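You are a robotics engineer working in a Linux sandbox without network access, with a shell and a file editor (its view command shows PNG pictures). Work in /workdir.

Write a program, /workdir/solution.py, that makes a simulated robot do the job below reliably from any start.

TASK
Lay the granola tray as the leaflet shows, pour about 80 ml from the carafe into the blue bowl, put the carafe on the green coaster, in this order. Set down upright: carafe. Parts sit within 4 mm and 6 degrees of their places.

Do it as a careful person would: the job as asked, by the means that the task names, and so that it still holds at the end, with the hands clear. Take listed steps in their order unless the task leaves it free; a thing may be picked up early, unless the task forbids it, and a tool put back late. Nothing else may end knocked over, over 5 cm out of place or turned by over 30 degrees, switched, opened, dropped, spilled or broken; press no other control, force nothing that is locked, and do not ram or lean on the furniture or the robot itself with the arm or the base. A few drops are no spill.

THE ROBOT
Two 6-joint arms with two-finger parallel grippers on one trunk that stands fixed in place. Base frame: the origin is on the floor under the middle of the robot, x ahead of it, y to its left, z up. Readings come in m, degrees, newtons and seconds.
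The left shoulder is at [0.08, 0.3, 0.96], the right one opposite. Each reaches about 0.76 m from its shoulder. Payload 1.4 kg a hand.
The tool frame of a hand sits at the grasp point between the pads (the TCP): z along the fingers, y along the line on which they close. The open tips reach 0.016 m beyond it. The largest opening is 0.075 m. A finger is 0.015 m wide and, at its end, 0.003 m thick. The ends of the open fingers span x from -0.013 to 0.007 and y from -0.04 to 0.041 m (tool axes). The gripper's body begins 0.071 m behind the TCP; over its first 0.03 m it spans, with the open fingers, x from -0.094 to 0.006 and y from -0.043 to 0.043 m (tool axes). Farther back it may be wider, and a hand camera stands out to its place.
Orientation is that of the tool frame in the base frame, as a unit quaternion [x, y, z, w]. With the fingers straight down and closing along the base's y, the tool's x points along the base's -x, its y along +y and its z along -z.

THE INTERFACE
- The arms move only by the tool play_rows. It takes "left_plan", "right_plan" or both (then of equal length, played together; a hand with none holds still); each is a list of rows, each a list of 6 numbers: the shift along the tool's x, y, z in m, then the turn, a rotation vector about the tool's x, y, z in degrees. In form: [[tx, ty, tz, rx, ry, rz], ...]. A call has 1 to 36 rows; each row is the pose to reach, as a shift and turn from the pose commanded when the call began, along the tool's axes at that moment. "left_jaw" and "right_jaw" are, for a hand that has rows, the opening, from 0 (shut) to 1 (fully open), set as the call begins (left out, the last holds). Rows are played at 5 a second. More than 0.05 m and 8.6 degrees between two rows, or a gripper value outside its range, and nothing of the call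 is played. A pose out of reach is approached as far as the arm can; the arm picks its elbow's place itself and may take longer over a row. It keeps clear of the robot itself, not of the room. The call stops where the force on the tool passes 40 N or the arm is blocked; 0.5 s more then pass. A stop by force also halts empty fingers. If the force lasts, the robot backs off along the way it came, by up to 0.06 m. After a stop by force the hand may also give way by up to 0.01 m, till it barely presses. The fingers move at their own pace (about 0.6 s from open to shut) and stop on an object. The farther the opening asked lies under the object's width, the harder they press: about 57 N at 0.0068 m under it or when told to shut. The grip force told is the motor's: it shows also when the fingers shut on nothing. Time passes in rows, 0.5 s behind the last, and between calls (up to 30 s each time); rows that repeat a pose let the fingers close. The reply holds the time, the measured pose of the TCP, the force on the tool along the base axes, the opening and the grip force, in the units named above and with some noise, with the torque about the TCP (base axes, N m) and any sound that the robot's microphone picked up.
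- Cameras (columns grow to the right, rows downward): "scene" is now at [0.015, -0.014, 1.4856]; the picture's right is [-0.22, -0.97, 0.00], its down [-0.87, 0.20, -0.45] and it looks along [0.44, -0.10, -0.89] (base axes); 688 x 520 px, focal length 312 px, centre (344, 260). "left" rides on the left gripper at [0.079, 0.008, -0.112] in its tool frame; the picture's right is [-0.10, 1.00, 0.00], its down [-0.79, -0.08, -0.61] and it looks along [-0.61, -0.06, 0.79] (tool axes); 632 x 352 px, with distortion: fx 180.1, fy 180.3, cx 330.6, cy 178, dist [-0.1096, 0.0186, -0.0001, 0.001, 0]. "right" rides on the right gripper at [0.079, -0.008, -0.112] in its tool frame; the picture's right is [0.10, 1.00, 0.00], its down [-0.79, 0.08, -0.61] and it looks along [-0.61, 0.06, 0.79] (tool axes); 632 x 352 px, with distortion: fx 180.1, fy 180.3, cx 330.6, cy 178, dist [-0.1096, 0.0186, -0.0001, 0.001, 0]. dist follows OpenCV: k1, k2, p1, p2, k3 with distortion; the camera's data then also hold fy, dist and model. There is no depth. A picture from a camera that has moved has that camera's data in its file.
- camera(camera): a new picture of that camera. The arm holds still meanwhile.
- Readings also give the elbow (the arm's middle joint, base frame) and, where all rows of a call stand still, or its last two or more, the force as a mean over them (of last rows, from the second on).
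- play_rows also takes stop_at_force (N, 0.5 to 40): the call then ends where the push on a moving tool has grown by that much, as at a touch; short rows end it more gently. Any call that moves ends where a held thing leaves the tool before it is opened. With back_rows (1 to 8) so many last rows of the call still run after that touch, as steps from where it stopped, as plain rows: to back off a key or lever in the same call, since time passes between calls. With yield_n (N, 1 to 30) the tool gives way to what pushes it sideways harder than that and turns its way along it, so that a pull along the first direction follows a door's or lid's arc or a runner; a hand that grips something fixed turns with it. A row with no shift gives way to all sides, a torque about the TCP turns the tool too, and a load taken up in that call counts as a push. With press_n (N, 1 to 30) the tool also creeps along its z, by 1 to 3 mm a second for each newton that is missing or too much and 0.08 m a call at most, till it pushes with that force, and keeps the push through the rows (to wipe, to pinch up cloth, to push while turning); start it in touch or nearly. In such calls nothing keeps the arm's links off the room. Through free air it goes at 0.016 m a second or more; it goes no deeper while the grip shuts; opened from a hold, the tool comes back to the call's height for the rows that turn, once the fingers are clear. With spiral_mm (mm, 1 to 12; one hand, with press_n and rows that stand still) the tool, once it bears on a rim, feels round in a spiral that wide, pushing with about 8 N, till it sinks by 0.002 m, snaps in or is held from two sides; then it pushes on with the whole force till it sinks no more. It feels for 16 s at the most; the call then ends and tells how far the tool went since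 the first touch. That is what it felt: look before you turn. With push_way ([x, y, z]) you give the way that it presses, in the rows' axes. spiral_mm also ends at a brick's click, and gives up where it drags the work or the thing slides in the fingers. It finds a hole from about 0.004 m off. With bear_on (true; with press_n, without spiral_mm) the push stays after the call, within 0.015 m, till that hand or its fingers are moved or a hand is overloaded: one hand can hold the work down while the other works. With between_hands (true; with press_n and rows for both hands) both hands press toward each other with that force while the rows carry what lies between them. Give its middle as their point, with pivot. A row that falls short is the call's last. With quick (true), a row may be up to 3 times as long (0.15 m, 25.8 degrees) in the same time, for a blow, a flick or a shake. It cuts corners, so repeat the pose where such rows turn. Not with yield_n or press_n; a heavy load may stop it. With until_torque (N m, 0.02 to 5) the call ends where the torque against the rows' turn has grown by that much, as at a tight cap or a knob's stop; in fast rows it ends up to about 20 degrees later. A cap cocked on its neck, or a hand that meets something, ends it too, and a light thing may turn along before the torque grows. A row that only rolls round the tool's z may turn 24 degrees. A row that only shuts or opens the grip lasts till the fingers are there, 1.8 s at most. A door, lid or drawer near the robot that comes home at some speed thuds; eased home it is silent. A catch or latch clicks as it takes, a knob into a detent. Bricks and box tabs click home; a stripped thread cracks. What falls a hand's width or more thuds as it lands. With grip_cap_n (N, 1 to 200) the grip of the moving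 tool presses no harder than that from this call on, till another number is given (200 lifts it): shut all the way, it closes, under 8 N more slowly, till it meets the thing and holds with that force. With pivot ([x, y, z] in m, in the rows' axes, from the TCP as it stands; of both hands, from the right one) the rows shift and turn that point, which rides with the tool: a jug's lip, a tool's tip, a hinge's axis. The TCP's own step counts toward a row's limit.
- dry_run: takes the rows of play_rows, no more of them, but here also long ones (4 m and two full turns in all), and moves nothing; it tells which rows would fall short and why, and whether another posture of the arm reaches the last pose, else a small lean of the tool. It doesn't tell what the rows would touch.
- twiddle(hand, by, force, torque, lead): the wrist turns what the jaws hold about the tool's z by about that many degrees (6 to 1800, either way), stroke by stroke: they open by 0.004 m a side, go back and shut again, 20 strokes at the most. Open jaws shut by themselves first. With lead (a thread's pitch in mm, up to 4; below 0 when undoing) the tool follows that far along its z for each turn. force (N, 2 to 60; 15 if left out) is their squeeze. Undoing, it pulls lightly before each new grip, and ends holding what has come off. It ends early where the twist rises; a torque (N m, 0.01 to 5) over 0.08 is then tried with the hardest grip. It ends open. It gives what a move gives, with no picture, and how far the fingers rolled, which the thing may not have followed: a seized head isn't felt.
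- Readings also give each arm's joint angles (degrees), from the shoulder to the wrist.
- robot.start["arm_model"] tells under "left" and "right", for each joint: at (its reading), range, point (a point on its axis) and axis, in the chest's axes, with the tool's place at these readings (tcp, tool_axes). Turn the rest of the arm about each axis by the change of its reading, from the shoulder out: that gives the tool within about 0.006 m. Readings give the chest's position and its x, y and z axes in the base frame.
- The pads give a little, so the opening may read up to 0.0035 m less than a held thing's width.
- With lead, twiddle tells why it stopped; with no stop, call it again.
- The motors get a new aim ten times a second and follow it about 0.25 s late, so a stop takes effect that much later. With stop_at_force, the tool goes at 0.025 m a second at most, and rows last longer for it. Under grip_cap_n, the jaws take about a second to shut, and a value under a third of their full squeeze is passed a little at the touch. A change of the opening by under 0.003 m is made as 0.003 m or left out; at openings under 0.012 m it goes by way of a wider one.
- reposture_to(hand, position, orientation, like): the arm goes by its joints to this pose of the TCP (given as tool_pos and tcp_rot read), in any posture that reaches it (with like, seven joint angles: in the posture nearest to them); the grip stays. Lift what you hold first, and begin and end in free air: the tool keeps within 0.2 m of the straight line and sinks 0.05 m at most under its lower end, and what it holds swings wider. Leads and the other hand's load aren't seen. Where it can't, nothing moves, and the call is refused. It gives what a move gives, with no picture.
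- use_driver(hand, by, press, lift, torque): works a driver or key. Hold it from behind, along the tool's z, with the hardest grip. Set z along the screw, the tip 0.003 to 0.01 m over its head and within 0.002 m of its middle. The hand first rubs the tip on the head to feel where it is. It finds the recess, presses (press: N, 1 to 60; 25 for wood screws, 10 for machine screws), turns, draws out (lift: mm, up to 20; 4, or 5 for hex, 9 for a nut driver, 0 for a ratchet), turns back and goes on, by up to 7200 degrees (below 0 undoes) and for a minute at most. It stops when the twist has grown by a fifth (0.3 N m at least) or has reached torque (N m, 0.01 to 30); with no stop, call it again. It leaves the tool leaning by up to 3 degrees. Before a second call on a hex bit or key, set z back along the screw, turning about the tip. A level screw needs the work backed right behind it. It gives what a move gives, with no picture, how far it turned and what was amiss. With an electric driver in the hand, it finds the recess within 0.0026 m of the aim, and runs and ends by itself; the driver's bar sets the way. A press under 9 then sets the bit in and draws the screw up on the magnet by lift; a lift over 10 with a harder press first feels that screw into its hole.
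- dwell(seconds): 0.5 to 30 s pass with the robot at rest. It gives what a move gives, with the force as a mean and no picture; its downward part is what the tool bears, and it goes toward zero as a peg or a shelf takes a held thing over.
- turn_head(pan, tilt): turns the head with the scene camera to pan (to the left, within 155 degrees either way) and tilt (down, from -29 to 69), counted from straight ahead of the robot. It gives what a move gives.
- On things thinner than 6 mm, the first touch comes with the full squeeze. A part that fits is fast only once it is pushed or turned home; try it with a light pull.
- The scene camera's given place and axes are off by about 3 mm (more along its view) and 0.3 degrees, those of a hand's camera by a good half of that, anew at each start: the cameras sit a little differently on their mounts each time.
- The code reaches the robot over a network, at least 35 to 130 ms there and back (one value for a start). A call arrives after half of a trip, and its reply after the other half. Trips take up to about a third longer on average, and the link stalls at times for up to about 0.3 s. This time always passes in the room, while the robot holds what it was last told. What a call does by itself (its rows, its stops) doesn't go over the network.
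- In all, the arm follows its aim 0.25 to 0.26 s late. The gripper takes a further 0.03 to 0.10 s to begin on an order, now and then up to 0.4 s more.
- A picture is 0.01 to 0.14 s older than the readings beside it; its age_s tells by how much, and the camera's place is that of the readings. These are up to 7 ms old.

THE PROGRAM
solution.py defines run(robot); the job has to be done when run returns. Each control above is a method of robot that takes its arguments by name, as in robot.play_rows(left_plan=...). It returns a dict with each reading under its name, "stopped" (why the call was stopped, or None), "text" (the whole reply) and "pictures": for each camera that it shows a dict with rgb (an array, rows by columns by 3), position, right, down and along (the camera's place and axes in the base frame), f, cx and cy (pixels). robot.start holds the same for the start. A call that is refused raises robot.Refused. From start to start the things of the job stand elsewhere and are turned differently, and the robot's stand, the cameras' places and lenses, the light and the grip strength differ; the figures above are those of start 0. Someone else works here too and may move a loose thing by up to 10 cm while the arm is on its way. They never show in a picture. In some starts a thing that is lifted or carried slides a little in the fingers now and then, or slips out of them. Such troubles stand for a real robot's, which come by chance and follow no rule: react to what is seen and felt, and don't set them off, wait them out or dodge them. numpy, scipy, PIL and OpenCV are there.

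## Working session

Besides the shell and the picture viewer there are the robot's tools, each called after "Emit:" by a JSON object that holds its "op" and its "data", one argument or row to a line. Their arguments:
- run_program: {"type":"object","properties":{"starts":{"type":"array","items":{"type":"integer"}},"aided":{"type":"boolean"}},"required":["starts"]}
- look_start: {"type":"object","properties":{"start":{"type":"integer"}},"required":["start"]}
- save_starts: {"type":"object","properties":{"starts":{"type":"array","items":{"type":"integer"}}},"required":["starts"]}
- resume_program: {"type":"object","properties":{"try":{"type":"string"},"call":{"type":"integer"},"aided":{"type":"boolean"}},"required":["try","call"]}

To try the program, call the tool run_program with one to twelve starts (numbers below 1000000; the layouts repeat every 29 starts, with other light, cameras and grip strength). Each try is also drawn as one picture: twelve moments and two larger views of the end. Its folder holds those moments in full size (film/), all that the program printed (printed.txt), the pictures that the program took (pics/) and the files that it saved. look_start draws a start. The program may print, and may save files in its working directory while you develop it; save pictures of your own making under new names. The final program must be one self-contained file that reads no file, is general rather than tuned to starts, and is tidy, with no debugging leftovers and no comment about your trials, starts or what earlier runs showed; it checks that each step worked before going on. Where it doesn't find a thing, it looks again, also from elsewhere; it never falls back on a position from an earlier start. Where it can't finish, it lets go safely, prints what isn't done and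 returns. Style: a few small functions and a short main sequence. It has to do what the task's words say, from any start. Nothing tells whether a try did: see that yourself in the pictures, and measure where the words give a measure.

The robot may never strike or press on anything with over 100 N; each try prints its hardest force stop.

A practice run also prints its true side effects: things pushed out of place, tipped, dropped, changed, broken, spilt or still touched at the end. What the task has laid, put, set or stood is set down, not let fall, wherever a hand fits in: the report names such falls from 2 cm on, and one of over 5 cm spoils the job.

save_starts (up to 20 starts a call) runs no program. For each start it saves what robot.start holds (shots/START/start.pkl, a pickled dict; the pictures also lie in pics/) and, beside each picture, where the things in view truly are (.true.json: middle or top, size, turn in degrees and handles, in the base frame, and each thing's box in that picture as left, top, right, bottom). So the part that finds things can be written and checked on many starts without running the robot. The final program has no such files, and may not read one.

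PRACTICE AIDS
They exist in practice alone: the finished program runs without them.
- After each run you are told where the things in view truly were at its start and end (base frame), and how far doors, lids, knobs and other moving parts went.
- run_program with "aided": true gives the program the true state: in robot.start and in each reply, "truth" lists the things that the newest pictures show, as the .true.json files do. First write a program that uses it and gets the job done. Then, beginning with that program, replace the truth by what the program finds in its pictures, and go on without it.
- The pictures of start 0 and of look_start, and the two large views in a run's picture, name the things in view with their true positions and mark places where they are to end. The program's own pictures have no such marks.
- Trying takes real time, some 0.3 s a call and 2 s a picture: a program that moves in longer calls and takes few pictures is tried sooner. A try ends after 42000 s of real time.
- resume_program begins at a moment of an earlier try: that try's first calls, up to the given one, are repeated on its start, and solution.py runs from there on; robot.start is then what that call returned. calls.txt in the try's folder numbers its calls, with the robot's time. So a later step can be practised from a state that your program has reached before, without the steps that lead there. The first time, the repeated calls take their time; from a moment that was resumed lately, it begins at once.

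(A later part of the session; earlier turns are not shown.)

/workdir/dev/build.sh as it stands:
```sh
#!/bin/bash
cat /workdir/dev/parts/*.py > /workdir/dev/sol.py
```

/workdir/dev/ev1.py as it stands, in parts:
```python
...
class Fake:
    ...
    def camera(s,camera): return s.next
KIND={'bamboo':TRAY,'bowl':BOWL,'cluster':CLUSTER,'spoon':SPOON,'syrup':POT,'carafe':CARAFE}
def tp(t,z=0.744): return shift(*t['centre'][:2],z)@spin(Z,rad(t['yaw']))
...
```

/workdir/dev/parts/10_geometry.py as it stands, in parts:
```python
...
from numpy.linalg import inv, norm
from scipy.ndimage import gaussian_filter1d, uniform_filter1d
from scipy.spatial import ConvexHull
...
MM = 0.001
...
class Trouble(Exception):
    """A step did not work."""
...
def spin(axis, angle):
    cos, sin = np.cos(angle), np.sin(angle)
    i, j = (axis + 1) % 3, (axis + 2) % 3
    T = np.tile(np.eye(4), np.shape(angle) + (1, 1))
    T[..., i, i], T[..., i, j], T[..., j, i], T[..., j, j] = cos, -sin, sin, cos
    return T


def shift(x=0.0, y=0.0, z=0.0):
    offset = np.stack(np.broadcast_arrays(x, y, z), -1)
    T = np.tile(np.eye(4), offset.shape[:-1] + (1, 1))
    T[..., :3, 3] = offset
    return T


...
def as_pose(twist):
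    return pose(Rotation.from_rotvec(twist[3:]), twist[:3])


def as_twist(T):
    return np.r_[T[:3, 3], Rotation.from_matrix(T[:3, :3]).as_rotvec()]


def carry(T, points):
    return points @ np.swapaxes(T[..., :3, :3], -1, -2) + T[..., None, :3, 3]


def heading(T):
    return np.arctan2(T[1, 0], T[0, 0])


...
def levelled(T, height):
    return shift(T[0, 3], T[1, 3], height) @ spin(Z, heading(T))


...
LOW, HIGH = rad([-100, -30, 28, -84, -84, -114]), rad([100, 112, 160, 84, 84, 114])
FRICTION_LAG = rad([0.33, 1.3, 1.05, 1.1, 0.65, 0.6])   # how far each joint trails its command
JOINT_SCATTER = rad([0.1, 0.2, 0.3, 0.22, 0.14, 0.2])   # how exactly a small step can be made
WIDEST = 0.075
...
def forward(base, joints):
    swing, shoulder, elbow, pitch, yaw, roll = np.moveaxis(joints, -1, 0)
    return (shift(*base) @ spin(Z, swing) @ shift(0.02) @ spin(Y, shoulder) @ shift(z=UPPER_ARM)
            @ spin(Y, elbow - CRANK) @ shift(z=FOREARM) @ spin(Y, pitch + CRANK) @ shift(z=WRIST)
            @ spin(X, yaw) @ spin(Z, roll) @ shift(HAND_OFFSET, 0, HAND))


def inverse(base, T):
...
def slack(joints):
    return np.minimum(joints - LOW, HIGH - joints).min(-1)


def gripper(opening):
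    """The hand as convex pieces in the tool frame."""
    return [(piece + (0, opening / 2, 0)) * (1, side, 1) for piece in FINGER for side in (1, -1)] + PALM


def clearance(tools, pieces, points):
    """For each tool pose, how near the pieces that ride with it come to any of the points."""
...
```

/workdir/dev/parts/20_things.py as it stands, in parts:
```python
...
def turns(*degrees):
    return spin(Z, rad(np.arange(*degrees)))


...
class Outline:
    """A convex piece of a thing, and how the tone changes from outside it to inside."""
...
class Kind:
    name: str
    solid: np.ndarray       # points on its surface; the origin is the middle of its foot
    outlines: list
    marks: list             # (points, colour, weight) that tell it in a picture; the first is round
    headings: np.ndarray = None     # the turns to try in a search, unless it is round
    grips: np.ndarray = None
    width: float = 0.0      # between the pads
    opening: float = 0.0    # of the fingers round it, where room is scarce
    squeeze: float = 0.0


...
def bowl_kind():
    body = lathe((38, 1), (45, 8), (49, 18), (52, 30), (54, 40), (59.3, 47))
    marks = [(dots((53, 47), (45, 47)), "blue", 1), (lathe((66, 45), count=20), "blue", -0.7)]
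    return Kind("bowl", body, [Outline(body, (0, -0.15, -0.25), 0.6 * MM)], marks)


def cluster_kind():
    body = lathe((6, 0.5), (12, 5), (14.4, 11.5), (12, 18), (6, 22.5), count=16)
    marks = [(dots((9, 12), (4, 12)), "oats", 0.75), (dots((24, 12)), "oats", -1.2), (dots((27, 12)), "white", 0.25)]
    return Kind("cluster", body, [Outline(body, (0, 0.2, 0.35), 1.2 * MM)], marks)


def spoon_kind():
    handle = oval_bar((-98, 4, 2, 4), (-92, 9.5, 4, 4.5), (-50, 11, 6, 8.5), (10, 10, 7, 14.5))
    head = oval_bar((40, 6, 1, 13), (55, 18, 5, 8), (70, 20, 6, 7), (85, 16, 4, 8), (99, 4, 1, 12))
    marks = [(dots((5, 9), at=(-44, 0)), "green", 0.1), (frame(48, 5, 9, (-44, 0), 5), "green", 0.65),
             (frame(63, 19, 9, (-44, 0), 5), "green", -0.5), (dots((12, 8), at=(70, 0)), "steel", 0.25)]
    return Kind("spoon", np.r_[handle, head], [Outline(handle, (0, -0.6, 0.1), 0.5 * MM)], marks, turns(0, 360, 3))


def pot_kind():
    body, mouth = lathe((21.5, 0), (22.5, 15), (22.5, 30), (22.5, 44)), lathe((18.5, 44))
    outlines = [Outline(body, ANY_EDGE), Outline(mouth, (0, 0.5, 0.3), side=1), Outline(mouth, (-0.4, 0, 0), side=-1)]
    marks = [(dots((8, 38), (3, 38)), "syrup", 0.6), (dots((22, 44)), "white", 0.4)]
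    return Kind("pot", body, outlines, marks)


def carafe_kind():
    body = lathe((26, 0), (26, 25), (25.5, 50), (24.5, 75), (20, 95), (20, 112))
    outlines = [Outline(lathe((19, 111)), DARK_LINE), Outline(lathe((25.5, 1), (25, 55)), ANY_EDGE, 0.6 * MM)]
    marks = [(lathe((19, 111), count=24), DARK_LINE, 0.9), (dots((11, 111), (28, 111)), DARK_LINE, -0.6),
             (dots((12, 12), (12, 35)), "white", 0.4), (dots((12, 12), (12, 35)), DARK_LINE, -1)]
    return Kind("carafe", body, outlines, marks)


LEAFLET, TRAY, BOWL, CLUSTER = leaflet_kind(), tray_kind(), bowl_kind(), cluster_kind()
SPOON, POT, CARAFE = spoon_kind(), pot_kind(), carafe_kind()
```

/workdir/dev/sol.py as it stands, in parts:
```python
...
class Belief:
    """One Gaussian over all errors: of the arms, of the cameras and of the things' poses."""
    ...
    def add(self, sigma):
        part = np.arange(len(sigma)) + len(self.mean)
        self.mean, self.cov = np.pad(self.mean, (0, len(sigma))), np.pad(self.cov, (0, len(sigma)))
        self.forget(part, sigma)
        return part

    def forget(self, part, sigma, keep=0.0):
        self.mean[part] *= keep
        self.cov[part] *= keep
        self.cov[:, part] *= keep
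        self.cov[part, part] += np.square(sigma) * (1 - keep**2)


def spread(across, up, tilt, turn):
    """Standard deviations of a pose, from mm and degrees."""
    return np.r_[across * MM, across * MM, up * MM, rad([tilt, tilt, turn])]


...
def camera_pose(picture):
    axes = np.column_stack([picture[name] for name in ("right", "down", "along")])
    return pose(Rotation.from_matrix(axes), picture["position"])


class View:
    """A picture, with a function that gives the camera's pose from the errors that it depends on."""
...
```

View /workdir/dev/a.png

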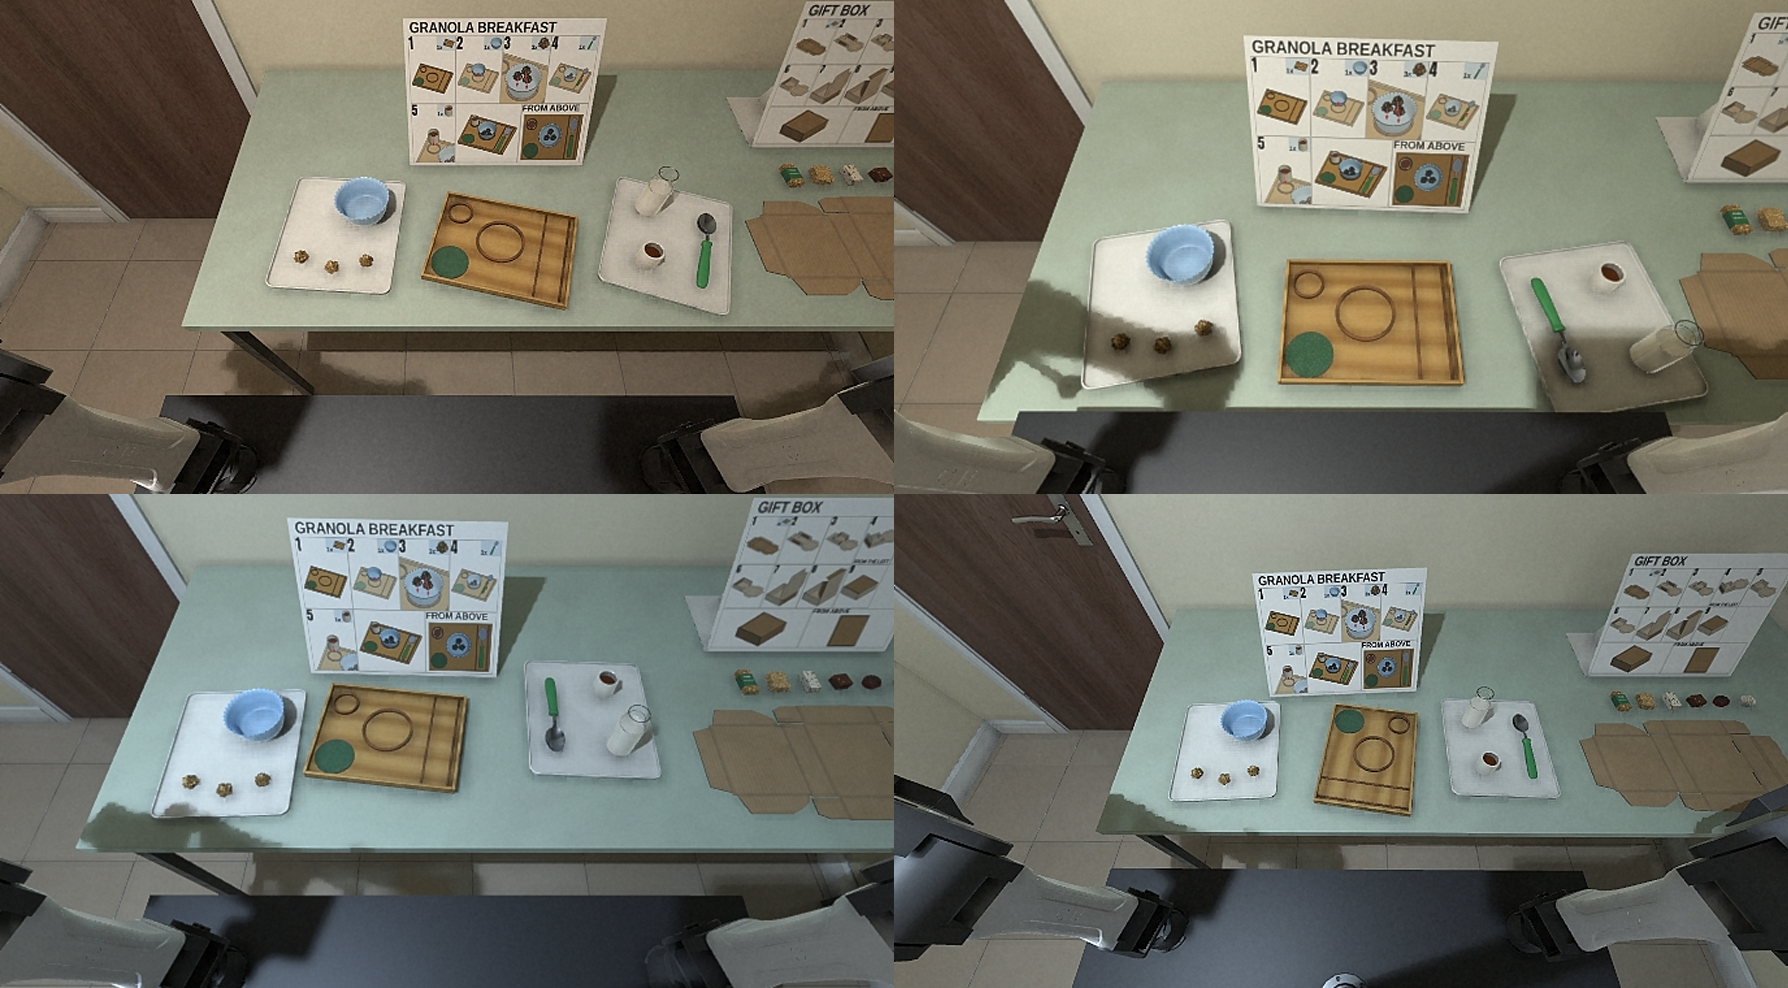

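```bash
cd /workdir/dev; cat plan0.py | head -50; python - <<'E'
import json,glob,numpy as np
for s in range(29):
    T={}
    for f in glob.glob(f'/workdir/shots/{s}/pics/*.true.json'):
        for t in json.load(open(f))['things']:
            if 'centre' in t: T[(t['name'],tuple(t['centre']))]=t
    o=''
    for n in ('bamboo','bowl','cluster','spoon','syrup','carafe','breakfast leaflet'):
        L=[t for t in T.values() if n in t['name']]
        o+=' %s'%n[:3]+''.join('(%.0f,%.0f%s)'%(t['centre'][0]*100,t['centre'][1]*100,',%.0f'%t['yaw'] if n in('bamboo','spoon','breakfast leaflet') else '') for t in L[:1])
    print(s,o)
E
```

```text
exec(open('/workdir/dev/parts/10_geometry.py').read())
import json,glob
BASE={'L':np.array([0.06,0.3,0.96]),'R':np.array([0.06,-0.3,0.96])}
ROUND=spin(Z,rad(np.arange(0,360,10))); ONE=np.eye(4)[None]
K={'bowl':(np.r_[grips([(0,52,30)],range(0,55,5),[-16],bite=0),grips([(0,-52,30)],range(0,55,5),[16],bite=0)],ROUND,(-6,12,0)),
 'cluster':(grips([(0,0,12)],range(10,45,5)),ROUND,(-6,32,0)),
 'spoon':(grips([(-15,0,12),(-60,0,10)],range(-10,50,5),(-10,0,10),(0,180)),ONE,(108,0,90)),
 'pot':(grips([(0,0,27)],range(5,55,5),bite=0),ROUND,(-108,68,0)),
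 'carafe':(grips([(0,0,62)],range(40,65,5),bite=-8),ROUND,(-100,-65,0))}
def ok(b,T): return np.minimum(slack(inverse(b,T)),slack(inverse(b,shift(z=.06)@T)))
for s in range(29):
    tr=json.load(open(glob.glob(f'/workdir/shots/{s}/pics/*scene*.true.json')[0]))['things']
    get=lambda n:[shift(*t['centre'][:2],0.744)@spin(Z,rad(t['yaw'])) for t in tr if n in t['name'] and 'centre' in t]
    T=get('bamboo')[0]; line=''
    for n,(G,M,pl) in K.items():
        P=get(n)[0]; Q=T@shift(pl[0]*MM,pl[1]*MM,.006)@spin(Z,rad(pl[2])); line+=f' | {n}'
        for h,b in BASE.items():
            a=ok(b,P@M[:,None]@G).max(0); c=ok(b,Q@M[:,None]@G).max(0); m=np.minimum(a,c)
            good=np.where(m>0.02)[0]
            if h==('L' if n in('bowl','cluster') else 'R'):
                lean=deg(np.arccos(-G[:,2,2]))
                line+=f' {h} '+(f'{lean[good].min():3.0f} s{deg(m.max()):3.0f}' if len(good) else f'NO({deg(a.max()):.0f},{deg(c.max()):.0f})')
            elif n in('spoon','pot','carafe'): line+=f' o{deg(c.max()):4.0f}'
    print(s,line)
0  bam(51,-12,-104) bow(61,19) clu(48,31) spo(50,-55,-19) syr(47,-42) car(61,-45) bre
1  bam(35,-5,-91) bow(46,29) clu(30,38) spo(33,-37,-171) syr(42,-47) car(28,-51) bre(68,-4,-92)
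2  bam(48,-10,-92) bow(55,19) clu(41,29) spo(43,-44,-105) syr(56,-41) car(54,-55) bre(79,-16,-86)
3  bam(52,12,-97) bow(55,39) clu(41,50) spo(57,-23,177) syr(64,-34) car(49,-35) bre(78,10,-92)
4  bam(46,-11,-81) bow(57,17) clu(42,28) spo(46,-53,1) syr(39,-42) car(53,-40) bre(78,-18,-94)
5  bam(54,-9,-93) bow(56,20) clu(42,31) spo(47,-59,3) syr(40,-48) car(54,-46) bre
6  bam(48,-6,171) bow(56,26) clu(42,37) spo(51,-47,-2) syr(44,-35) car(59,-34) bre
7  bam(39,-9,-89) bow(46,19) clu(32,30) spo(46,-38,172) syr(51,-51) car(37,-50) bre(66,-3,-91)
8  bam(47,3,-93) bow(55,35) clu(42,47) spo(52,-26,-172) syr(61,-36) car(46,-39) bre(77,9,-87)
9  bam(40,-12,-99) bow(46,19) clu(32,30) spo(30,-49,-90) syr(42,-42) car(43,-57) bre(67,-5,-89)
10  bam(49,-2,-86) bow(50,28) clu(37,39) spo(39,-43,-81) syr(49,-34) car(53,-49) bre(74,3,-92)
11  bam(53,-10,-87) bow(55,21) clu(41,32) spo(60,-37,177) syr(66,-49) car(52,-50) bre
12  bam(42,-7,-176) bow(51,19) clu(38,31) spo(34,-46,-104) syr(47,-42) car(45,-57) bre(74,-7,-85)
13  bam(48,3,-157) bow(56,35) clu(43,48) spo(45,-22,-177) syr(53,-33) car(38,-36) bre(79,12,-87)
14  bam(44,7,9) bow(51,40) clu(36,49) spo(60,-34,84) syr(47,-40) car(47,-26) bre(74,10,-87)
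15  bam(46,-6,-78) bow(50,25) clu(36,36) spo(42,-50,-23) syr(40,-36) car(54,-40) bre(72,0,-90)
16  bam(47,4,13) bow(55,29) clu(42,41) spo(45,-40,-76) syr(54,-30) car(59,-44) bre
17  bam(54,-3,-85) bow(55,25) clu(41,36) spo(46,-43,-4) syr(40,-31) car(55,-30) bre
18  bam(37,-2,90) bow(45,30) clu(32,42) spo(55,-35,90) syr(43,-42) car(42,-28) bre(68,8,-91)
19  bam(48,-3,17) bow(56,31) clu(42,42) spo(58,-35,132) syr(54,-48) car(43,-38) bre
20  bam(42,-13,-81) bow(51,14) clu(38,25) spo(44,-52,0) syr(37,-41) car(52,-39) bre(74,-13,-96)
21  bam(49,-0,-88) bow(55,28) clu(41,39) spo(45,-42,-105) syr(58,-38) car(56,-53) bre
22  bam(38,8,-15) bow(44,35) clu(32,47) spo(46,-40,30) syr(34,-33) car(46,-24) bre(68,13,-91)
23  bam(42,4,156) bow(50,35) clu(36,46) spo(40,-29,-157) syr(51,-37) car(38,-44) bre(74,11,-87)
24  bam(46,4,-84) bow(55,31) clu(43,44) spo(48,-42,5) syr(40,-31) car(54,-28) bre
25  bam(44,-14,-105) bow(51,16) clu(37,27) spo(45,-60,-28) syr(44,-47) car(58,-52) bre(74,-10,-91)
26  bam(43,3,-73) bow(51,34) clu(36,44) spo(50,-36,81) syr(37,-41) car(38,-27) bre(73,-1,-83)
27  bam(41,6,-85) bow(51,37) clu(36,46) spo(48,-27,100) syr(38,-36) car(34,-22) bre
28  bam(52,-10,-70) bow(60,21) clu(46,31) spo(45,-48,-86) syr(56,-40) car(58,-54) bre
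```

```bash
cd /workdir/dev; cat > parts/40_arm.py <<'E'
# ---------------------------------------------------------------- moving

FLEX = spread(1.5, 1.5, 0.35, 0.35)     # the part of an arm's error that changes with its posture


def gap(start, end):
    """Shift and turn from one pose to another, along the base's axes."""
    return np.r_[end[:3, 3] - start[:3, 3], as_twist(end @ inv(start))[3:]]


def strides(start, end, length, turn):
    """How many steps of this length and turn lie between two poses."""
    way = gap(start, end)
    return max(norm(way[:3]) / length, norm(way[3:]) / turn)


class Arm:
    """Moves to true poses: it makes up for the errors of the readings and for the joints' friction."""

    def __init__(self, robot, belief, side):
        self.robot, self.belief, self.side = robot, belief, side
        self.base = np.add(robot.start["arm_model"][side]["point"][0][:2] + [0], robot.start["chest position"])
        self.zero = belief.add(rad([1.5, 1.5, 1.5, 3, 3, 3]))
        self.stand = belief.add(np.full(3, 8 * MM))
        self.flex = belief.add(FLEX)
        self.mount_error = belief.add(spread(1.2, 2, 0.15, 0.15))
        self.command = self.read(robot.start)
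        self.joints, self.way = inverse(self.base, self.command), np.zeros(6)
        self.mount = inv(self.command) @ camera_pose(robot.start["pictures"][side])
        self.parking = rad([70 * np.sign(self.base[Y]), 0, 95, 70, 0, 0])
        self.calibrated = False

    def read(self, reply):
        self.opening = reply[self.side + "_opening"]
        return pose(Rotation.from_quat(reply[self.side + "_tcp_rot"]), reply[self.side + "_tool_pos"])

    def note(self, reading):
        joints = inverse(self.base, reading)
        self.belief.forget(self.flex, FLEX, keep=0.995 * np.exp(-norm(joints - self.joints) / 1.2))
        self.joints = joints

    def pose(self, state=None, joints=None):
        state, joints = self.belief.mean if state is None else state, self.joints if joints is None else joints
        return forward(self.base + state[self.stand], joints + state[self.zero]) @ as_pose(state[self.flex])

    def joints_for(self, tool):
        state = self.belief.mean
        return inverse(self.base + state[self.stand], tool @ inv(as_pose(state[self.flex]))) - state[self.zero]

    def look(self):
        """A picture from the hand, taken once the arm is at rest."""
        for _ in range(4):
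            picture = self.robot.camera(camera=self.side)["pictures"][self.side]
            before = self.pose()
            self.note(camera_pose(picture) @ inv(self.mount))
            if strides(before, self.pose(), 0.8 * MM, rad(0.25)) < 1:
                break
            self.note(self.read(self.robot.dwell(seconds=0.5)))
        return View(picture, self.belief, lambda state: self.pose(state) @ self.mount @ as_pose(state[self.mount_error]),
                    np.r_[self.zero, self.stand, self.flex, self.mount_error],
                    [carry(self.pose(), piece) for piece in gripper(self.opening)[:5]])

    def play(self, commands, **options):
        rows = [as_twist(inv(self.command) @ command) * np.repeat([1, deg(1)], 3) for command in commands]
        reply = self.robot.play_rows(**{self.side + "_plan": np.array(rows).tolist()}, **options)
        reading = self.read(reply)
        self.note(reading)
        self.command = reading if reply["stopped"] else commands[-1]
        if reply["stopped"]:
            self.way = np.zeros(6)
            raise Trouble(f"the {self.side} arm was stopped: {reply['stopped']}")

    def jaw(self, opening, **options):
        self.play([self.command] * 3, **{self.side + "_jaw": min(opening / WIDEST, 1)}, **options)

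    def follow(self, path):
        """Goes through these joint angles, one to a row. A joint that turns back first takes up its lag."""
        at, aims = self.joints, [inverse(self.base, self.command)]
        for joints in path:
            step = np.where(np.abs(joints - at) > rad(0.08), joints - at, 0)
            way = np.where(step, np.sign(step), self.way)
            aim = aims[-1] + step + 0.9 * FRICTION_LAG * (way - self.way)
            rows = strides(*forward(self.base, np.array([aims[-1], aim])), 42 * MM, rad(7.5))
            aims += list(np.linspace(aims[-1], aim, int(rows) + 2)[1:])
            at, self.way = at + step, way
        commands = forward(self.base, np.array(aims[1:] + aims[-1:] * 2))
        for first in range(0, len(commands), 36):
            self.play(commands[first:first + 36])

    def glide(self, *corners, pace=20 * MM):
        """Goes through these joint angles, easing in and out; the pace is the length of a row."""
        corners = np.clip([self.joints, *corners], LOW - rad(3), HIGH + rad(3))
        tools = forward(self.base, corners)
        way = np.cumsum([0] + [strides(a, b, pace, pace / 0.3) + 1e-6 for a, b in zip(tools, tools[1:])])
        time = np.linspace(0, 1, int(way[-1] + np.sqrt(2 * way[-1])) + 2)[1:]
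        stations = way[-1] * time**2 * (3 - 2 * time)
        self.follow(np.column_stack([np.interp(stations, way, angles) for angles in corners.T]))

    def move(self, tool, pace=20 * MM):
        self.glide(self.joints_for(tool), pace=pace)

    def settle(self, target, tolerance, point=np.eye(4)):
        """Brings a point that rides with the tool to the target, by small steps of as few joints as will do."""
        for _ in range(5):
            here = self.pose() @ point
            miss = gap(here, target) / tolerance
            slopes = np.array([gap(here, moved @ point) / tolerance
                               for moved in self.pose(joints=self.joints + 1e-4 * np.eye(6))]).T / 1e-4
            steps = np.array([chosen * np.linalg.lstsq(slopes * chosen, miss, rcond=1e-3)[0]
                              for chosen in itertools.product((0, 1), repeat=6)])
            left = norm(miss - steps @ slopes.T, axis=1)**2 + (steps != 0) @ (norm(slopes, axis=0) * JOINT_SCATTER)**2
            if norm(miss) < 1 or left.min() > 0.8 * norm(miss)**2:
                return
            self.follow([self.joints + steps[left.argmin()]])


E
python - <<'E'
import re
p='/workdir/dev/parts/20_things.py'; s=open(p).read()
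s=s.replace('''    headings: np.ndarray = None     # the turns to try in a search, unless it is round
    grips: np.ndarray = None
''','''    headings: np.ndarray = None     # the turns to try in a search, unless it is round
    grips: np.ndarray = None        # the best first
''')
s=s.replace('''    return Kind("bowl", body, [Outline(body, (0, -0.15, -0.25), 0.6 * MM)], marks)''',
'''    rim = grips([(0, 52, 30)], (20, 10, 30, 40, 50), [-16], bite=0)
    both = np.stack([rim, np.diag([1, -1, 1, 1]) @ rim @ np.diag([1, -1, 1, 1])], 1).reshape(-1, 4, 4)
    return Kind("bowl", body, [Outline(body, (0, -0.15, -0.25), 0.6 * MM)], marks,
                grips=both, width=4 * MM, opening=40 * MM, squeeze=40)''')
s=s.replace('''1.2 * MM)], marks)''','''1.2 * MM)], marks,
                grips=grips([(0, 0, 12)], (22, 15, 28, 8, 34, 40)), width=28 * MM, opening=42 * MM, squeeze=4)''')
s=s.replace('''    return Kind("spoon", np.r_[handle, head], [Outline(handle, (0, -0.6, 0.1), 0.5 * MM)], marks, turns(0, 360, 3))''',
'''    return Kind("spoon", np.r_[handle, head], [Outline(handle, (0, -0.6, 0.1), 0.5 * MM)], marks, turns(0, 360, 3),
                grips=grips([(-15, 0, 12)], (20, 10, 30, 0, 40, -10), (0, 10, -10), (0, 180)),
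                width=21 * MM, opening=33 * MM, squeeze=20)''')
s=s.replace('''    return Kind("pot", body, outlines, marks)''','''    return Kind("pot", body, outlines, marks, grips=grips([(0, 0, 27)], (25, 35, 15, 45, 52), bite=2),
                width=45 * MM, opening=62 * MM, squeeze=20)''')
s=s.replace('''    return Kind("carafe", body, outlines, marks)''','''    return Kind("carafe", body, outlines, marks, grips=grips([(0, 0, 62)], (55, 50, 60, 45, 65, 40), bite=2),
                width=50 * MM, opening=WIDEST, squeeze=45)''')
open(p,'w').write(s)
E
cat > parts/50_plan.py <<'E'
# ---------------------------------------------------------------- planning

ROUND = turns(0, 360, 10)


def hover(tools, share=1.0):
    """Where the hand waits above a grip."""
    return shift(z=share * 50 * MM) @ tools @ shift(z=share * -35 * MM)


def strain(arm, stages, pieces, obstacles):
    """What it costs to pass each row of tool poses: more near the joints' ends and near obstacles."""
    room = slack(arm.joints_for(stages)).min(1)
    costs, within = np.full(len(stages), np.inf), room > rad(2)
    gaps = clearance(stages[within, 0], pieces, obstacles)
    costs[within] = (rad(8) / room[within])**2 + (5 * MM / np.maximum(gaps, 1e-6))**2
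    return costs


def grip_costs(arm, kind, at, obstacles):
    """For each of a kind's grips, its cost at this place and the turn of the thing that suits it best."""
    poses = at @ (ROUND if kind.headings is None else ROUND[:1])
    tools = (poses[:, None] @ kind.grips).reshape(-1, 4, 4)
    stages = np.stack([tools, hover(tools), shift(z=60 * MM) @ tools], 1)
    costs = strain(arm, stages, gripper(kind.opening + 4 * MM), obstacles).reshape(len(poses), -1)
    return costs.min(0) + np.linspace(0, 0.4, len(kind.grips)), poses[costs.argmin(0)]


def first_leg(arms, kind, places, obstacles):
    """The cheapest way from the first place to the last, by any others: its cost and its first leg."""
    options = [[grip_costs(arm, kind, place, obstacles) for arm in arms] for place in places]
    costs = np.array([[cost for cost, _ in row] for row in options])
    legs = costs[:, None] + costs + 3
    rest = np.r_[np.full(len(places) - 1, np.inf), 0]
    for _ in range(2):
        rest = np.minimum(rest, (legs.min((2, 3)) + rest).min(1))
    total = legs[0, 1:] + rest[1:, None, None]
    stop, hand, grip = np.unravel_index(total.argmin(), total.shape)
    return total.min(), arms[hand], kind.grips[grip], options[0][hand][1][grip], options[stop + 1][hand][1][grip]


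def route(arm, goal, pieces, obstacles, level=None):
    """Joint angles along a low, clear way to a tool pose. A frame that rides with the tool can be kept level."""
    start, end = arm.pose(), arm.joints_for(goal)
    share = np.linspace(0, 1, int(strides(start, goal, 25 * MM, rad(8))) + 3)
    tools = arm.pose(joints=arm.joints + share[:, None] * (end - arm.joints))
    if level is not None:
        tools = np.array([levelled(tool @ level, 0) @ inv(level) for tool in tools])
    line, ways = goal[:3, 3] - start[:3, 3], []
    aside = np.cross(line, (0, 0, 1)) / (norm(line[:2]) + 0.05)
    margin = np.minimum(5 + 60 * np.sin(np.pi * share), 16) * MM
    for bow in (0, 0.06, -0.06, 0.12, -0.12):
        tools[:, :3, 3] = start[:3, 3] + np.outer(share, line) + bow * np.outer(np.sin(np.pi * share), aside)
        lift, blocked = np.zeros(len(share)), np.full(len(share), True)
        while blocked.any():
            blocked[blocked] = clearance((shift(z=lift) @ tools)[blocked], pieces, obstacles) < margin[blocked]
            lift += 8 * MM * blocked
        lift = maximum_filter1d(lift, 3)
        path = arm.joints_for(shift(z=lift) @ tools)
        ways.append((lift.max() + 0.15 * abs(bow) + max(rad(3) - slack(path).min(), 0), [*path, end]))
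        if ways[-1][0] < 20 * MM:
            break
    return min(ways, key=lambda way: way[0])[1]


E
sed -i 's/from scipy.ndimage import gaussian_filter1d, uniform_filter1d/from scipy.ndimage import gaussian_filter1d, maximum_filter1d, uniform_filter1d/' parts/10_geometry.py
./build.sh
cat > lay.py <<'E'
from ev1 import *
import json,glob
def layout(s):
    T={}
    for f in glob.glob(f'/workdir/shots/{s}/pics/*.true.json'):
        for t in json.load(open(f))['things']:
            if 'centre' in t: T[(t['name'],tuple(t['centre']))]=t
    get=lambda n,z=.744:[tp(t,z) for t in T.values() if n in t['name']]
    L={K.name:get(n,.74 if K is TRAY else .744) for n,K in KIND.items()}
    lf=get('breakfast leaflet',.74)
    L['leaflet']=[lf[0]@spin(Z,rad(90))@shift(-.0965)] if lf else [shift(carry(L['tray'][0],TRAY.solid)[:,0].max()+.03,L['tray'][0][1,3],.74)]
    st=pickle.load(open(f'/workdir/shots/{s}/start.pkl','rb')); B=Belief()
    return L,[Arm(Fake(st),B,h) for h in ('left','right')]
KS={K.name:K for K in list(KIND.values())+[LEAFLET]}
def obst(L,skip): return np.vstack([carry(T,KS[n].solid) for n,Ts in L.items() for i,T in enumerate(Ts) if (n,i)!=skip])
def at(x,y,z=10,t=0): return shift(x*MM,y*MM,z*MM)@spin(Z,rad(t))
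def desc(tool,arm): q=arm.joints_for(tool); return 's%.0f'%deg(slack(q))
if __name__=='__main__':
  for s in range(29):
    L,arms=layout(s); T=L['tray'][0]; line=str(s); t0=time.time()
    for n,i,g,rel in [('bowl',0,at(-6,12),[]),*[('cluster',i,at(*p,14),[at(-100,-65,12),at(40,-80),at(45,80),at(-60,85)]) for i,p in enumerate([(-6,31.7),(-22.8,2),(11,2)][:len(L['cluster'])])],
        ('spoon',0,at(108,0,10,90),[at(-32,-78),at(-32,-78,10,180),at(108,0,10,-90)]),('pot',0,at(-108,68),[at(-100,-65,12),at(40,-80),at(45,80)]),('carafe',0,at(-100,-65,12),[at(40,-80)])]:
        K=KS[n]; line+=' | '+n[:3]
        for leg in range(3):
            O=obst(L,(n,i)); r=first_leg(arms,K,[L[n][i],T@g],O)
            if r[0]>7: r=first_leg(arms,K,[L[n][i],*[T@x for x in rel],T@g],O)
            c,arm,grip,a,b=r; line+=' %s%.0f:%.1f'%(arm.side[0].upper(),deg(np.arccos(-grip[2,2])),c); L[n][i]=b
            if norm((b-T@g)[:3,3])<.001 and (K.headings is None or abs(heading(inv(b)@T@g))<.01): break
    print(line,'%.0fs'%(time.time()-t0))
E
python lay.py
```

```text
0 | bow L25:3.1 | clu L40:5.9 | clu L22:8.7 R28:5.5 | clu L22:9.2 R15:6.1 | spo R10:5.2 | pot R35:3.7 | car R55:3.1 1s
1 | bow L25:3.1 | clu L34:4.4 | clu L15:6.3 | clu L28:4.9 | spo R14:14.4 L40:7.7 | pot R25:3.3 | car R55:3.3 1s
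2 | bow L25:3.1 | clu L40:4.9 | clu L22:9.3 R28:6.1 | clu L22:9.2 R15:6.1 | spo R10:5.1 | pot R35:3.6 | car R55:3.1 1s
3 | bow L25:3.1 | clu L34:4.2 | clu L15:6.2 | clu L15:6.3 | spo R20:30.5 L22:25.1 L14:17.9 | pot R35:7.4 L35:3.8 | car R55:3.2 1s
4 | bow L25:3.1 | clu L40:5.2 | clu L22:8.2 | clu L22:9.2 R15:6.0 | spo R10:5.1 | pot R25:3.4 | car R55:3.1 1s
5 | bow L25:3.1 | clu L40:6.5 | clu L34:25000003.8 | clu L22:9.4 R15:6.2 | spo R10:5.2 | pot R45:5.8 | car R55:3.1 1s
6 | bow L25:3.1 | clu L34:5.0 | clu L22:8.2 R28:4.9 | clu L22:8.9 | spo R31:314.7 L14:18.6 | pot R25:3.5 | car R55:3.2 1s
7 | bow L25:3.1 | clu L34:4.4 | clu R28:5.2 | clu L28:5.0 | spo R14:25000015.6 L31:25000007.6 | pot R25:3.3 | car R55:3.2 1s
8 | bow L25:3.1 | clu L34:4.2 | clu L15:6.2 | clu L15:9.2 | spo R10:18.0 L40:7.6 | pot R45:6.2 | car R55:3.1 1s
9 | bow L25:3.1 | clu L34:4.4 | clu R28:5.1 | clu R15:6.2 | spo R10:5.1 | pot R25:3.3 | car R55:3.2 0s
10 | bow L25:3.1 | clu L34:4.3 | clu L15:6.3 | clu L22:9.3 R15:6.1 | spo R10:5.1 | pot R45:5.8 | car R55:3.1 1s
11 | bow L25:3.2 | clu L22:7.5 R34:4.3 | clu L22:113.3 R15:110.1 | clu L22:9.3 R15:6.1 | spo R22:25000050.1 R14:25000026.2 R14:16.9 | pot R45:5.8 | car R55:3.1 1s
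12 | bow L25:3.1 | clu L34:4.3 | clu R34:5.3 | clu L15:6.0 | spo R0:5.5 | pot R25:3.4 | car R55:3.1 0s
13 | bow L25:3.1 | clu L34:4.2 | clu L22:8.6 R28:5.3 | clu L15:6.0 | spo R10:5.1 | pot R35:4.7 | car R55:3.2 1s
14 | bow L25:3.1 | clu L8:5.6 | clu L15:6.2 | clu L28:4.8 | spo R22:11.2 L22:7.3 | pot R25:3.4 | car R55:3.2 0s
15 | bow L25:3.1 | clu L34:4.3 | clu L15:6.3 | clu L34:6.4 | spo R10:5.1 | pot R35:3.6 | car R55:3.1 0s
16 | bow L25:3.1 | clu L8:5.6 | clu L28:6.0 | clu L28:4.9 | spo L20:inf L20:inf L20:inf | pot R25:3.4 | car R55:3.1 1s
17 | bow L25:3.1 | clu L40:4.9 | clu L22:9.6 | clu L22:12.3 R22:9.1 | spo R10:5.2 | pot R25:6.9 L35:3.7 | car R55:3.1 1s
18 | bow L25:3.1 | clu L8:5.6 | clu L28:4.9 | clu L15:6.1 | spo R10:5.6 | pot R25:3.5 | car R55:3.2 0s
19 | bow L25:3.1 | clu L15:5.7 | clu L34:7.7 | clu L28:4.9 | spo L20:inf L20:inf L20:inf | pot R25:3.3 | car R55:3.2 1s
20 | bow L25:3.1 | clu R40:5.0 | clu L22:8.1 | clu R15:6.0 | spo R10:5.1 | pot R25:3.4 | car R55:3.1 1s
21 | bow L25:3.1 | clu L34:4.3 | clu L15:6.2 | clu L22:9.5 R15:6.4 | spo R10:5.2 | pot R45:5.8 | car R55:3.1 1s
22 | bow L25:3.1 | clu L8:5.5 | clu L15:6.3 | clu L28:5.0 | spo R20:5.4 | pot R25:3.5 | car R55:3.2 0s
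23 | bow L25:3.1 | clu L34:4.3 | clu L28:4.7 | clu L15:6.0 | spo R10:5.1 | pot R25:3.5 | car R50:3.3 0s
24 | bow L25:3.1 | clu L34:4.2 | clu L15:6.2 | clu L28:5.0 | spo R10:5.1 | pot R45:5.9 | car R55:3.1 0s
25 | bow L25:3.1 | clu L34:4.8 | clu R28:5.1 | clu R15:6.4 | spo R10:5.1 | pot R25:3.4 | car R55:3.1 0s
26 | bow L25:3.1 | clu L34:4.3 | clu L15:6.2 | clu L28:4.9 | spo R10:5.2 | pot R35:3.8 | car L55:3.2 0s
27 | bow L25:3.1 | clu L34:4.3 | clu L15:6.2 | clu L28:4.9 | spo R10:5.3 | pot R45:5.8 | car L55:3.2 0s
28 | bow L25:3.1 | clu L22:7.5 R34:4.3 | clu L22:9.7 R15:6.5 | clu L22:9.3 R15:6.2 | spo R10:5.2 | pot R35:3.7 | car R55:3.1 1s
```

```bash
cd /workdir/dev; cat > t1.py <<'E'
from lay import *
G=[(x,l,t,u) for x in (-15,-50) for l in range(-10,61,10) for t in (-20,-10,0,10,20) for u in (0,180)]
grip=np.array([grips([(x,0,12)],[l],[t],[u])[0] for x,l,t,u in G])
for s in (3,6,7,11,16,19):
    L,arms=layout(s); T=L['tray'][0]; L['bowl']=[T@at(-6,12)]; O=obst(L,('spoon',0))
    for arm in arms:
        tools=T@at(108,0,10,90)@grip; q=arm.joints_for(tools); sl=deg(np.minimum(slack(q),slack(arm.joints_for(hover(tools))))); cl=clearance(tools,gripper(.037),O)*1e3
        o=np.argsort(-np.minimum(sl,4*cl+4))[:3]
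        print(s,arm.side,' '.join('%s s%.0f c%.0f'%(G[i],sl[i],cl[i]) for i in o),deg(q[o[0]]).round())
E
python t1.py
```

```text
3 left (-50, 10, 0, 0) s22 c4 (-15, 20, 0, 0) s35 c3 (-50, 20, 0, 0) s40 c3 [-35.  59.  64.  48.  -5. -28.]
3 right (-15, 20, 0, 0) s24 c3 (-50, 20, 0, 0) s31 c3 (-15, 30, 0, 0) s42 c3 [38. 63. 57. 46. 14. 43.]
6 left (-15, 10, 0, 0) s26 c4 (-50, 10, 0, 0) s28 c4 (-50, 0, 0, 0) s18 c4 [-47.  52.  78.  44.   8.  51.]
6 right (-15, 0, 0, 180) s25 c4 (-50, 0, 0, 180) s28 c4 (-15, 10, 0, 180) s36 c4 [ 42.  46.  90.  44.  -0. -39.]
7 left (-50, 20, -10, 0) s15 c3 (-15, 30, -10, 0) s21 c3 (-50, 30, -10, 0) s30 c2 [-61.  68.  47.  47. -13. -62.]
7 right (-15, 0, 0, 0) s31 c4 (-50, 0, 0, 0) s34 c4 (-15, 10, 0, 0) s40 c4 [ 16.  36. 108.  36.   0.  15.]
11 left (-50, 40, -20, 0) s4 c-0 (-50, 60, -10, 0) s6 c-0 (-15, 50, -20, 0) s-1 c-1 [-53.  80.  32.  30. -23. -56.]
11 right (-15, 10, 0, 0) s27 c4 (-50, 10, 0, 0) s33 c4 (-15, 20, 0, 0) s46 c3 [11. 55. 72. 43.  1.  8.]
16 left (-15, 30, 0, 180) s16 c3 (-50, 10, 10, 180) s20 c3 (-50, 30, 0, 180) s26 c3 [-18.  68.  49.  47.  25.  55.]
16 right (-50, 20, -20, 0) s10 c1 (-50, 30, -20, 0) s18 c1 (-15, 30, -20, 0) s11 c0 [ 31.  74.  38.  43. -13. -73.]
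19 left (-50, 30, 0, 180) s23 c3 (-15, 40, 0, 180) s30 c3 (-50, 20, 10, 180) s26 c3 [-22.  66.  53.  41.  23.  47.]
19 right (-50, 20, -20, 0) s27 c1 (-50, 30, -20, 0) s26 c1 (-15, 30, -20, 0) s27 c0 [ 24.  65.  56.  37. -17. -83.]
```

```bash
cd /workdir/dev; python - <<'E'
p='lay.py'; s=open(p).read()
a=s.index("    for n,i,g,rel in"); b=s.index("        K=KS[n]")
s=s[:a]+'''    slots=sorted([(-6,31.7),(-22.8,2),(11,2)],key=lambda p:-norm((T@at(*p))[:2,3]-(0.06,float(sys.argv[1]))))
    co=at(-100,-65,12)
    while len(L['cluster'])<3: L['cluster'].append(L['cluster'][0]@shift(0,.07*len(L['cluster'])))
    for n,i,g,rel in [('bowl',0,at(-6,12),[]),*[('cluster',i,at(*p,14),[co]) for i,p in enumerate(slots)],
        ('spoon',0,at(108,0,10,90),[at(x,y,11,t+u) for x,y,t in [(-32,-78,0),(-60,-45,-36),(-84,-2,76)] for u in (0,180)]+[at(108,0,10,-90)]),('pot',0,at(-108,68),[co]),('carafe',0,co,[at(40,-80)])]:
'''+s[b:]
s=s.replace("line+=' %s%.0f:%.1f'%(arm.side[0].upper(),deg(np.arccos(-grip[2,2])),c)","line+=' %s%.0f:%.0f'%(arm.side[0].upper(),deg(np.arccos(-grip[2,2])),min(c,99))").replace("' | '+n[:3]","' |'").replace(",'%.0fs'%(time.time()-t0)","")
open(p,'w').write(s)
E
python lay.py 0.15
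```

```text
0 | L25:3 | L40:6 | L22:9 R15:6 | L22:9 R28:5 | R10:5 | R35:4 | R55:3
1 | L25:3 | L34:4 | L28:5 | R34:6 | R14:14 L40:8 | R25:3 | R55:3
2 | L25:3 | L40:5 | L22:9 R15:6 | R28:6 | R10:5 | R35:4 | R55:3
3 | L25:3 | L34:4 | L15:6 | L15:6 | R20:29 L22:23 L14:16 | R52:8 L35:4 | R55:3
4 | L25:3 | L40:5 | L22:9 R15:6 | L22:8 | R10:5 | R25:3 | R55:3
5 | L25:3 | L40:7 | L22:9 R15:6 | R34:99 | R10:5 | R45:6 | R55:3
6 | L25:3 | L34:5 | L40:10 | L22:9 | R31:99 L14:17 | R25:3 | R55:3
7 | L25:3 | L34:4 | L28:5 | R28:5 | R14:99 L31:99 | R25:3 | R55:3
8 | L25:3 | L34:4 | L8:8 | L15:6 | R10:17 L40:8 | R45:6 | R55:3
9 | L25:3 | L34:4 | L22:9 R15:6 | R28:5 | R10:5 | R25:3 | R55:3
10 | L25:3 | L34:4 | L22:9 R15:6 | L15:6 | R10:5 | R45:6 | R55:3
11 | L25:3 | L22:7 R34:4 | L22:9 R15:6 | R34:99 | R41:99 L31:99 R14:15 | R45:6 | R55:3
12 | L25:3 | L34:4 | R34:5 | L15:6 | R0:6 | R25:3 | R55:3
13 | L25:3 | L34:4 | L22:12 | L15:6 | R10:5 | R35:5 | R55:3
14 | L25:3 | L34:4 | L15:6 | L15:6 | R22:11 L22:7 | R25:3 | R55:3
15 | L25:3 | L34:4 | L34:6 | L15:6 | R10:5 | R35:4 | R55:3
16 | L25:3 | L34:4 | L15:6 | L15:6 | R41:99 L30:99 | R25:3 | R55:3
17 | L25:3 | L40:5 | L22:12 R22:9 | L22:10 | R10:5 | R25:7 L35:4 | R55:3
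18 | L25:3 | L34:4 | L15:6 | L15:6 | R10:6 | R25:3 | R55:3
19 | L25:3 | L34:4 | L22:9 R15:6 | L15:6 | R20:99 L40:99 | R25:3 | R55:3
20 | L25:3 | R40:5 | L22:9 R15:6 | R15:6 | R10:5 | R25:3 | R55:3
21 | L25:3 | L34:4 | L22:10 R15:6 | L15:6 | R10:5 | R45:6 | R55:3
22 | L25:3 | L34:4 | L15:6 | L15:6 | R20:5 | R25:4 | R55:3
23 | L25:3 | L34:4 | L28:5 | L15:6 | R10:5 | R25:3 | R50:3
24 | L25:3 | L34:4 | L28:5 | L15:6 | R10:5 | R45:6 | R55:3
25 | L25:3 | L34:5 | L22:9 R15:6 | R28:5 | R10:5 | R25:3 | R55:3
26 | L25:3 | L34:4 | L28:5 | L15:6 | R10:5 | R35:4 | L55:3
27 | L25:3 | L34:4 | L28:5 | L15:6 | R10:5 | R45:6 | L55:3
28 | L25:3 | L22:7 R34:4 | L22:9 R15:6 | L22:10 R15:7 | R10:5 | R35:4 | R55:3
```

```bash
cd /workdir/dev; python - <<'E'
p='parts/50_plan.py'; s=open(p).read()
s=s.replace("costs[within] = (rad(8) / room[within])**2 + (5 * MM / np.maximum(gaps, 1e-6))**2","costs[within] = 6 * np.exp(-room[within] / rad(6)) + 5 * np.exp(-gaps / (3 * MM))")
open(p,'w').write(s)
p='parts/20_things.py'; s=open(p).read()
s=s.replace("(0, 10, -10), (0, 180))","(0, 10, -10), (0, 180), bite=9)")
open(p,'w').write(s)
E
./build.sh; cat > t1.py <<'E'
from lay import *
for s in (3,6,7,11,16,19):
    L,arms=layout(s); T=L['tray'][0]; L['bowl']=[T@at(-6,12)]; O=obst(L,('spoon',0))
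    P=[L['spoon'][0]]+[T@at(x,y,11,t+u) for x,y,t in [(-32,-78,0),(-60,-45,-36),(-84,-2,76)] for u in (0,180)]+[T@at(108,0,10,-90),T@at(108,0,10,90)]
    print(s,'%.0f'%deg(heading(T)))
    for arm in arms:
        C=np.array([grip_costs(arm,SPOON,p,O)[0] for p in P])
        for u in (0,1): print('  ',arm.side[0],u,np.minimum(C[:,u::2].min(1),99).round())
E
python t1.py;  python lay.py 0.15 | cut -d'|' -f1,3-6
```

```text
3 -97
   l 0 [99.  0.  2. 27. 16.  2. 99. 99.  1.]
   l 1 [99.  2.  1. 16. 27. 99.  2.  1. 99.]
   r 0 [99. 99.  4. 99. 37. 99. 99. 99.  2.]
   r 1 [ 0.  4. 99. 37. 99. 99. 99.  2. 99.]
6 171
   l 0 [99. 99.  3. 99. 37. 99. 99. 99.  1.]
   l 1 [99.  3. 99. 37. 99. 99. 99.  1. 99.]
   r 0 [ 0. 99.  5. 33. 33. 99. 19.  1. 99.]
   r 1 [99.  5. 99. 33. 33. 19. 99. 99.  1.]
7 -89
   l 0 [99.  0. 99. 10. 17.  2. 99. 99.  3.]
   l 1 [99. 99.  0. 17. 10. 99.  2.  3. 99.]
   r 0 [99. 99.  2. 99. 17.  2. 99. 99.  1.]
   r 1 [ 0.  2. 99. 17. 99. 99.  2.  1. 99.]
11 -87
   l 0 [99.  0. 99. 11. 16.  2. 99. 99. 99.]
   l 1 [99. 99.  0. 16. 11. 99.  2. 99. 99.]
   r 0 [99.  9.  2. 99. 23.  2. 99. 99.  1.]
   r 1 [ 0.  2.  9. 23. 99. 99.  2.  1. 99.]
16 13
   l 0 [99.  1. 99. 10. 99. 99. 19.  2. 99.]
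   l 1 [99. 99.  1. 99. 10. 19. 99. 99.  2.]
   r 0 [ 0.  0. 99. 10. 99.  2. 99. 99. 99.]
   r 1 [ 3. 99.  0. 99. 10. 99.  2. 99. 99.]
19 17
   l 0 [99.  5. 99. 10. 99. 99. 19.  2. 99.]
   l 1 [99. 99.  5. 99. 10. 19. 99. 99.  2.]
   r 0 [99.  0. 99. 10. 99.  2. 99. 99. 99.]
   r 1 [ 0. 99.  0. 99. 10. 99.  2. 99. 99.]
0 | L40:6 | L22:8 R15:5 | R40:8 | R20:4 
1 | L34:4 | L28:5 | L15:5 | R14:11 L40:6 
2 | L40:5 | L22:8 R15:5 | R28:7 | R10:5 
3 | L34:4 | L15:5 | L15:6 | R31:13 L22:5 
4 | L40:5 | L22:8 R15:5 | L22:6 | R20:4 
5 | L40:7 | L22:8 R15:5 | R34:17 | R20:4 
6 | L34:5 | L40:7 | L22:6 | R41:16 L22:8 
7 | L34:4 | L28:5 | R28:5 | R10:17 L41:11 
8 | L34:4 | L22:7 | L15:5 | R14:12 L40:6 
9 | L34:4 | L22:8 R15:5 | R28:5 | R10:4 
10 | L34:4 | L22:8 R15:5 | L15:5 | R20:4 
11 | L22:7 R34:4 | L22:8 R15:5 | L22:12 R22:9 | R41:23 L41:18 R14:8 
12 | L34:4 | R40:5 | L15:5 | R0:5 
13 | L34:4 | L22:7 | L15:5 | R20:5 
14 | L34:4 | L15:5 | L15:5 | R22:10 L22:6 
15 | L34:4 | L34:6 | L15:5 | R20:4 
16 | L34:4 | L15:5 | L15:5 | R41:33 L40:28 
17 | L40:5 | L22:9 R22:6 | L22:7 | R20:4 
18 | L34:4 | L15:5 | L15:5 | R14:5 
19 | L34:4 | L22:8 R15:5 | L15:5 | R41:30 L41:16 
20 | L34:5 | R22:6 | R15:5 | R20:4 
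21 | L34:4 | L28:8 | L15:5 | R10:5 
22 | L34:4 | L15:5 | L15:5 | R20:5 
23 | L34:4 | L28:5 | L15:5 | R20:5 
24 | L34:4 | L28:5 | L15:5 | R20:4 
25 | L40:5 | L22:8 R15:5 | R28:5 | R20:4 
26 | L34:4 | L28:5 | L15:5 | R10:5 
27 | L34:4 | L28:5 | L15:5 | R10:5 
28 | L22:7 R34:4 | L22:8 R15:5 | L22:9 R22:6 | R20:4 
```

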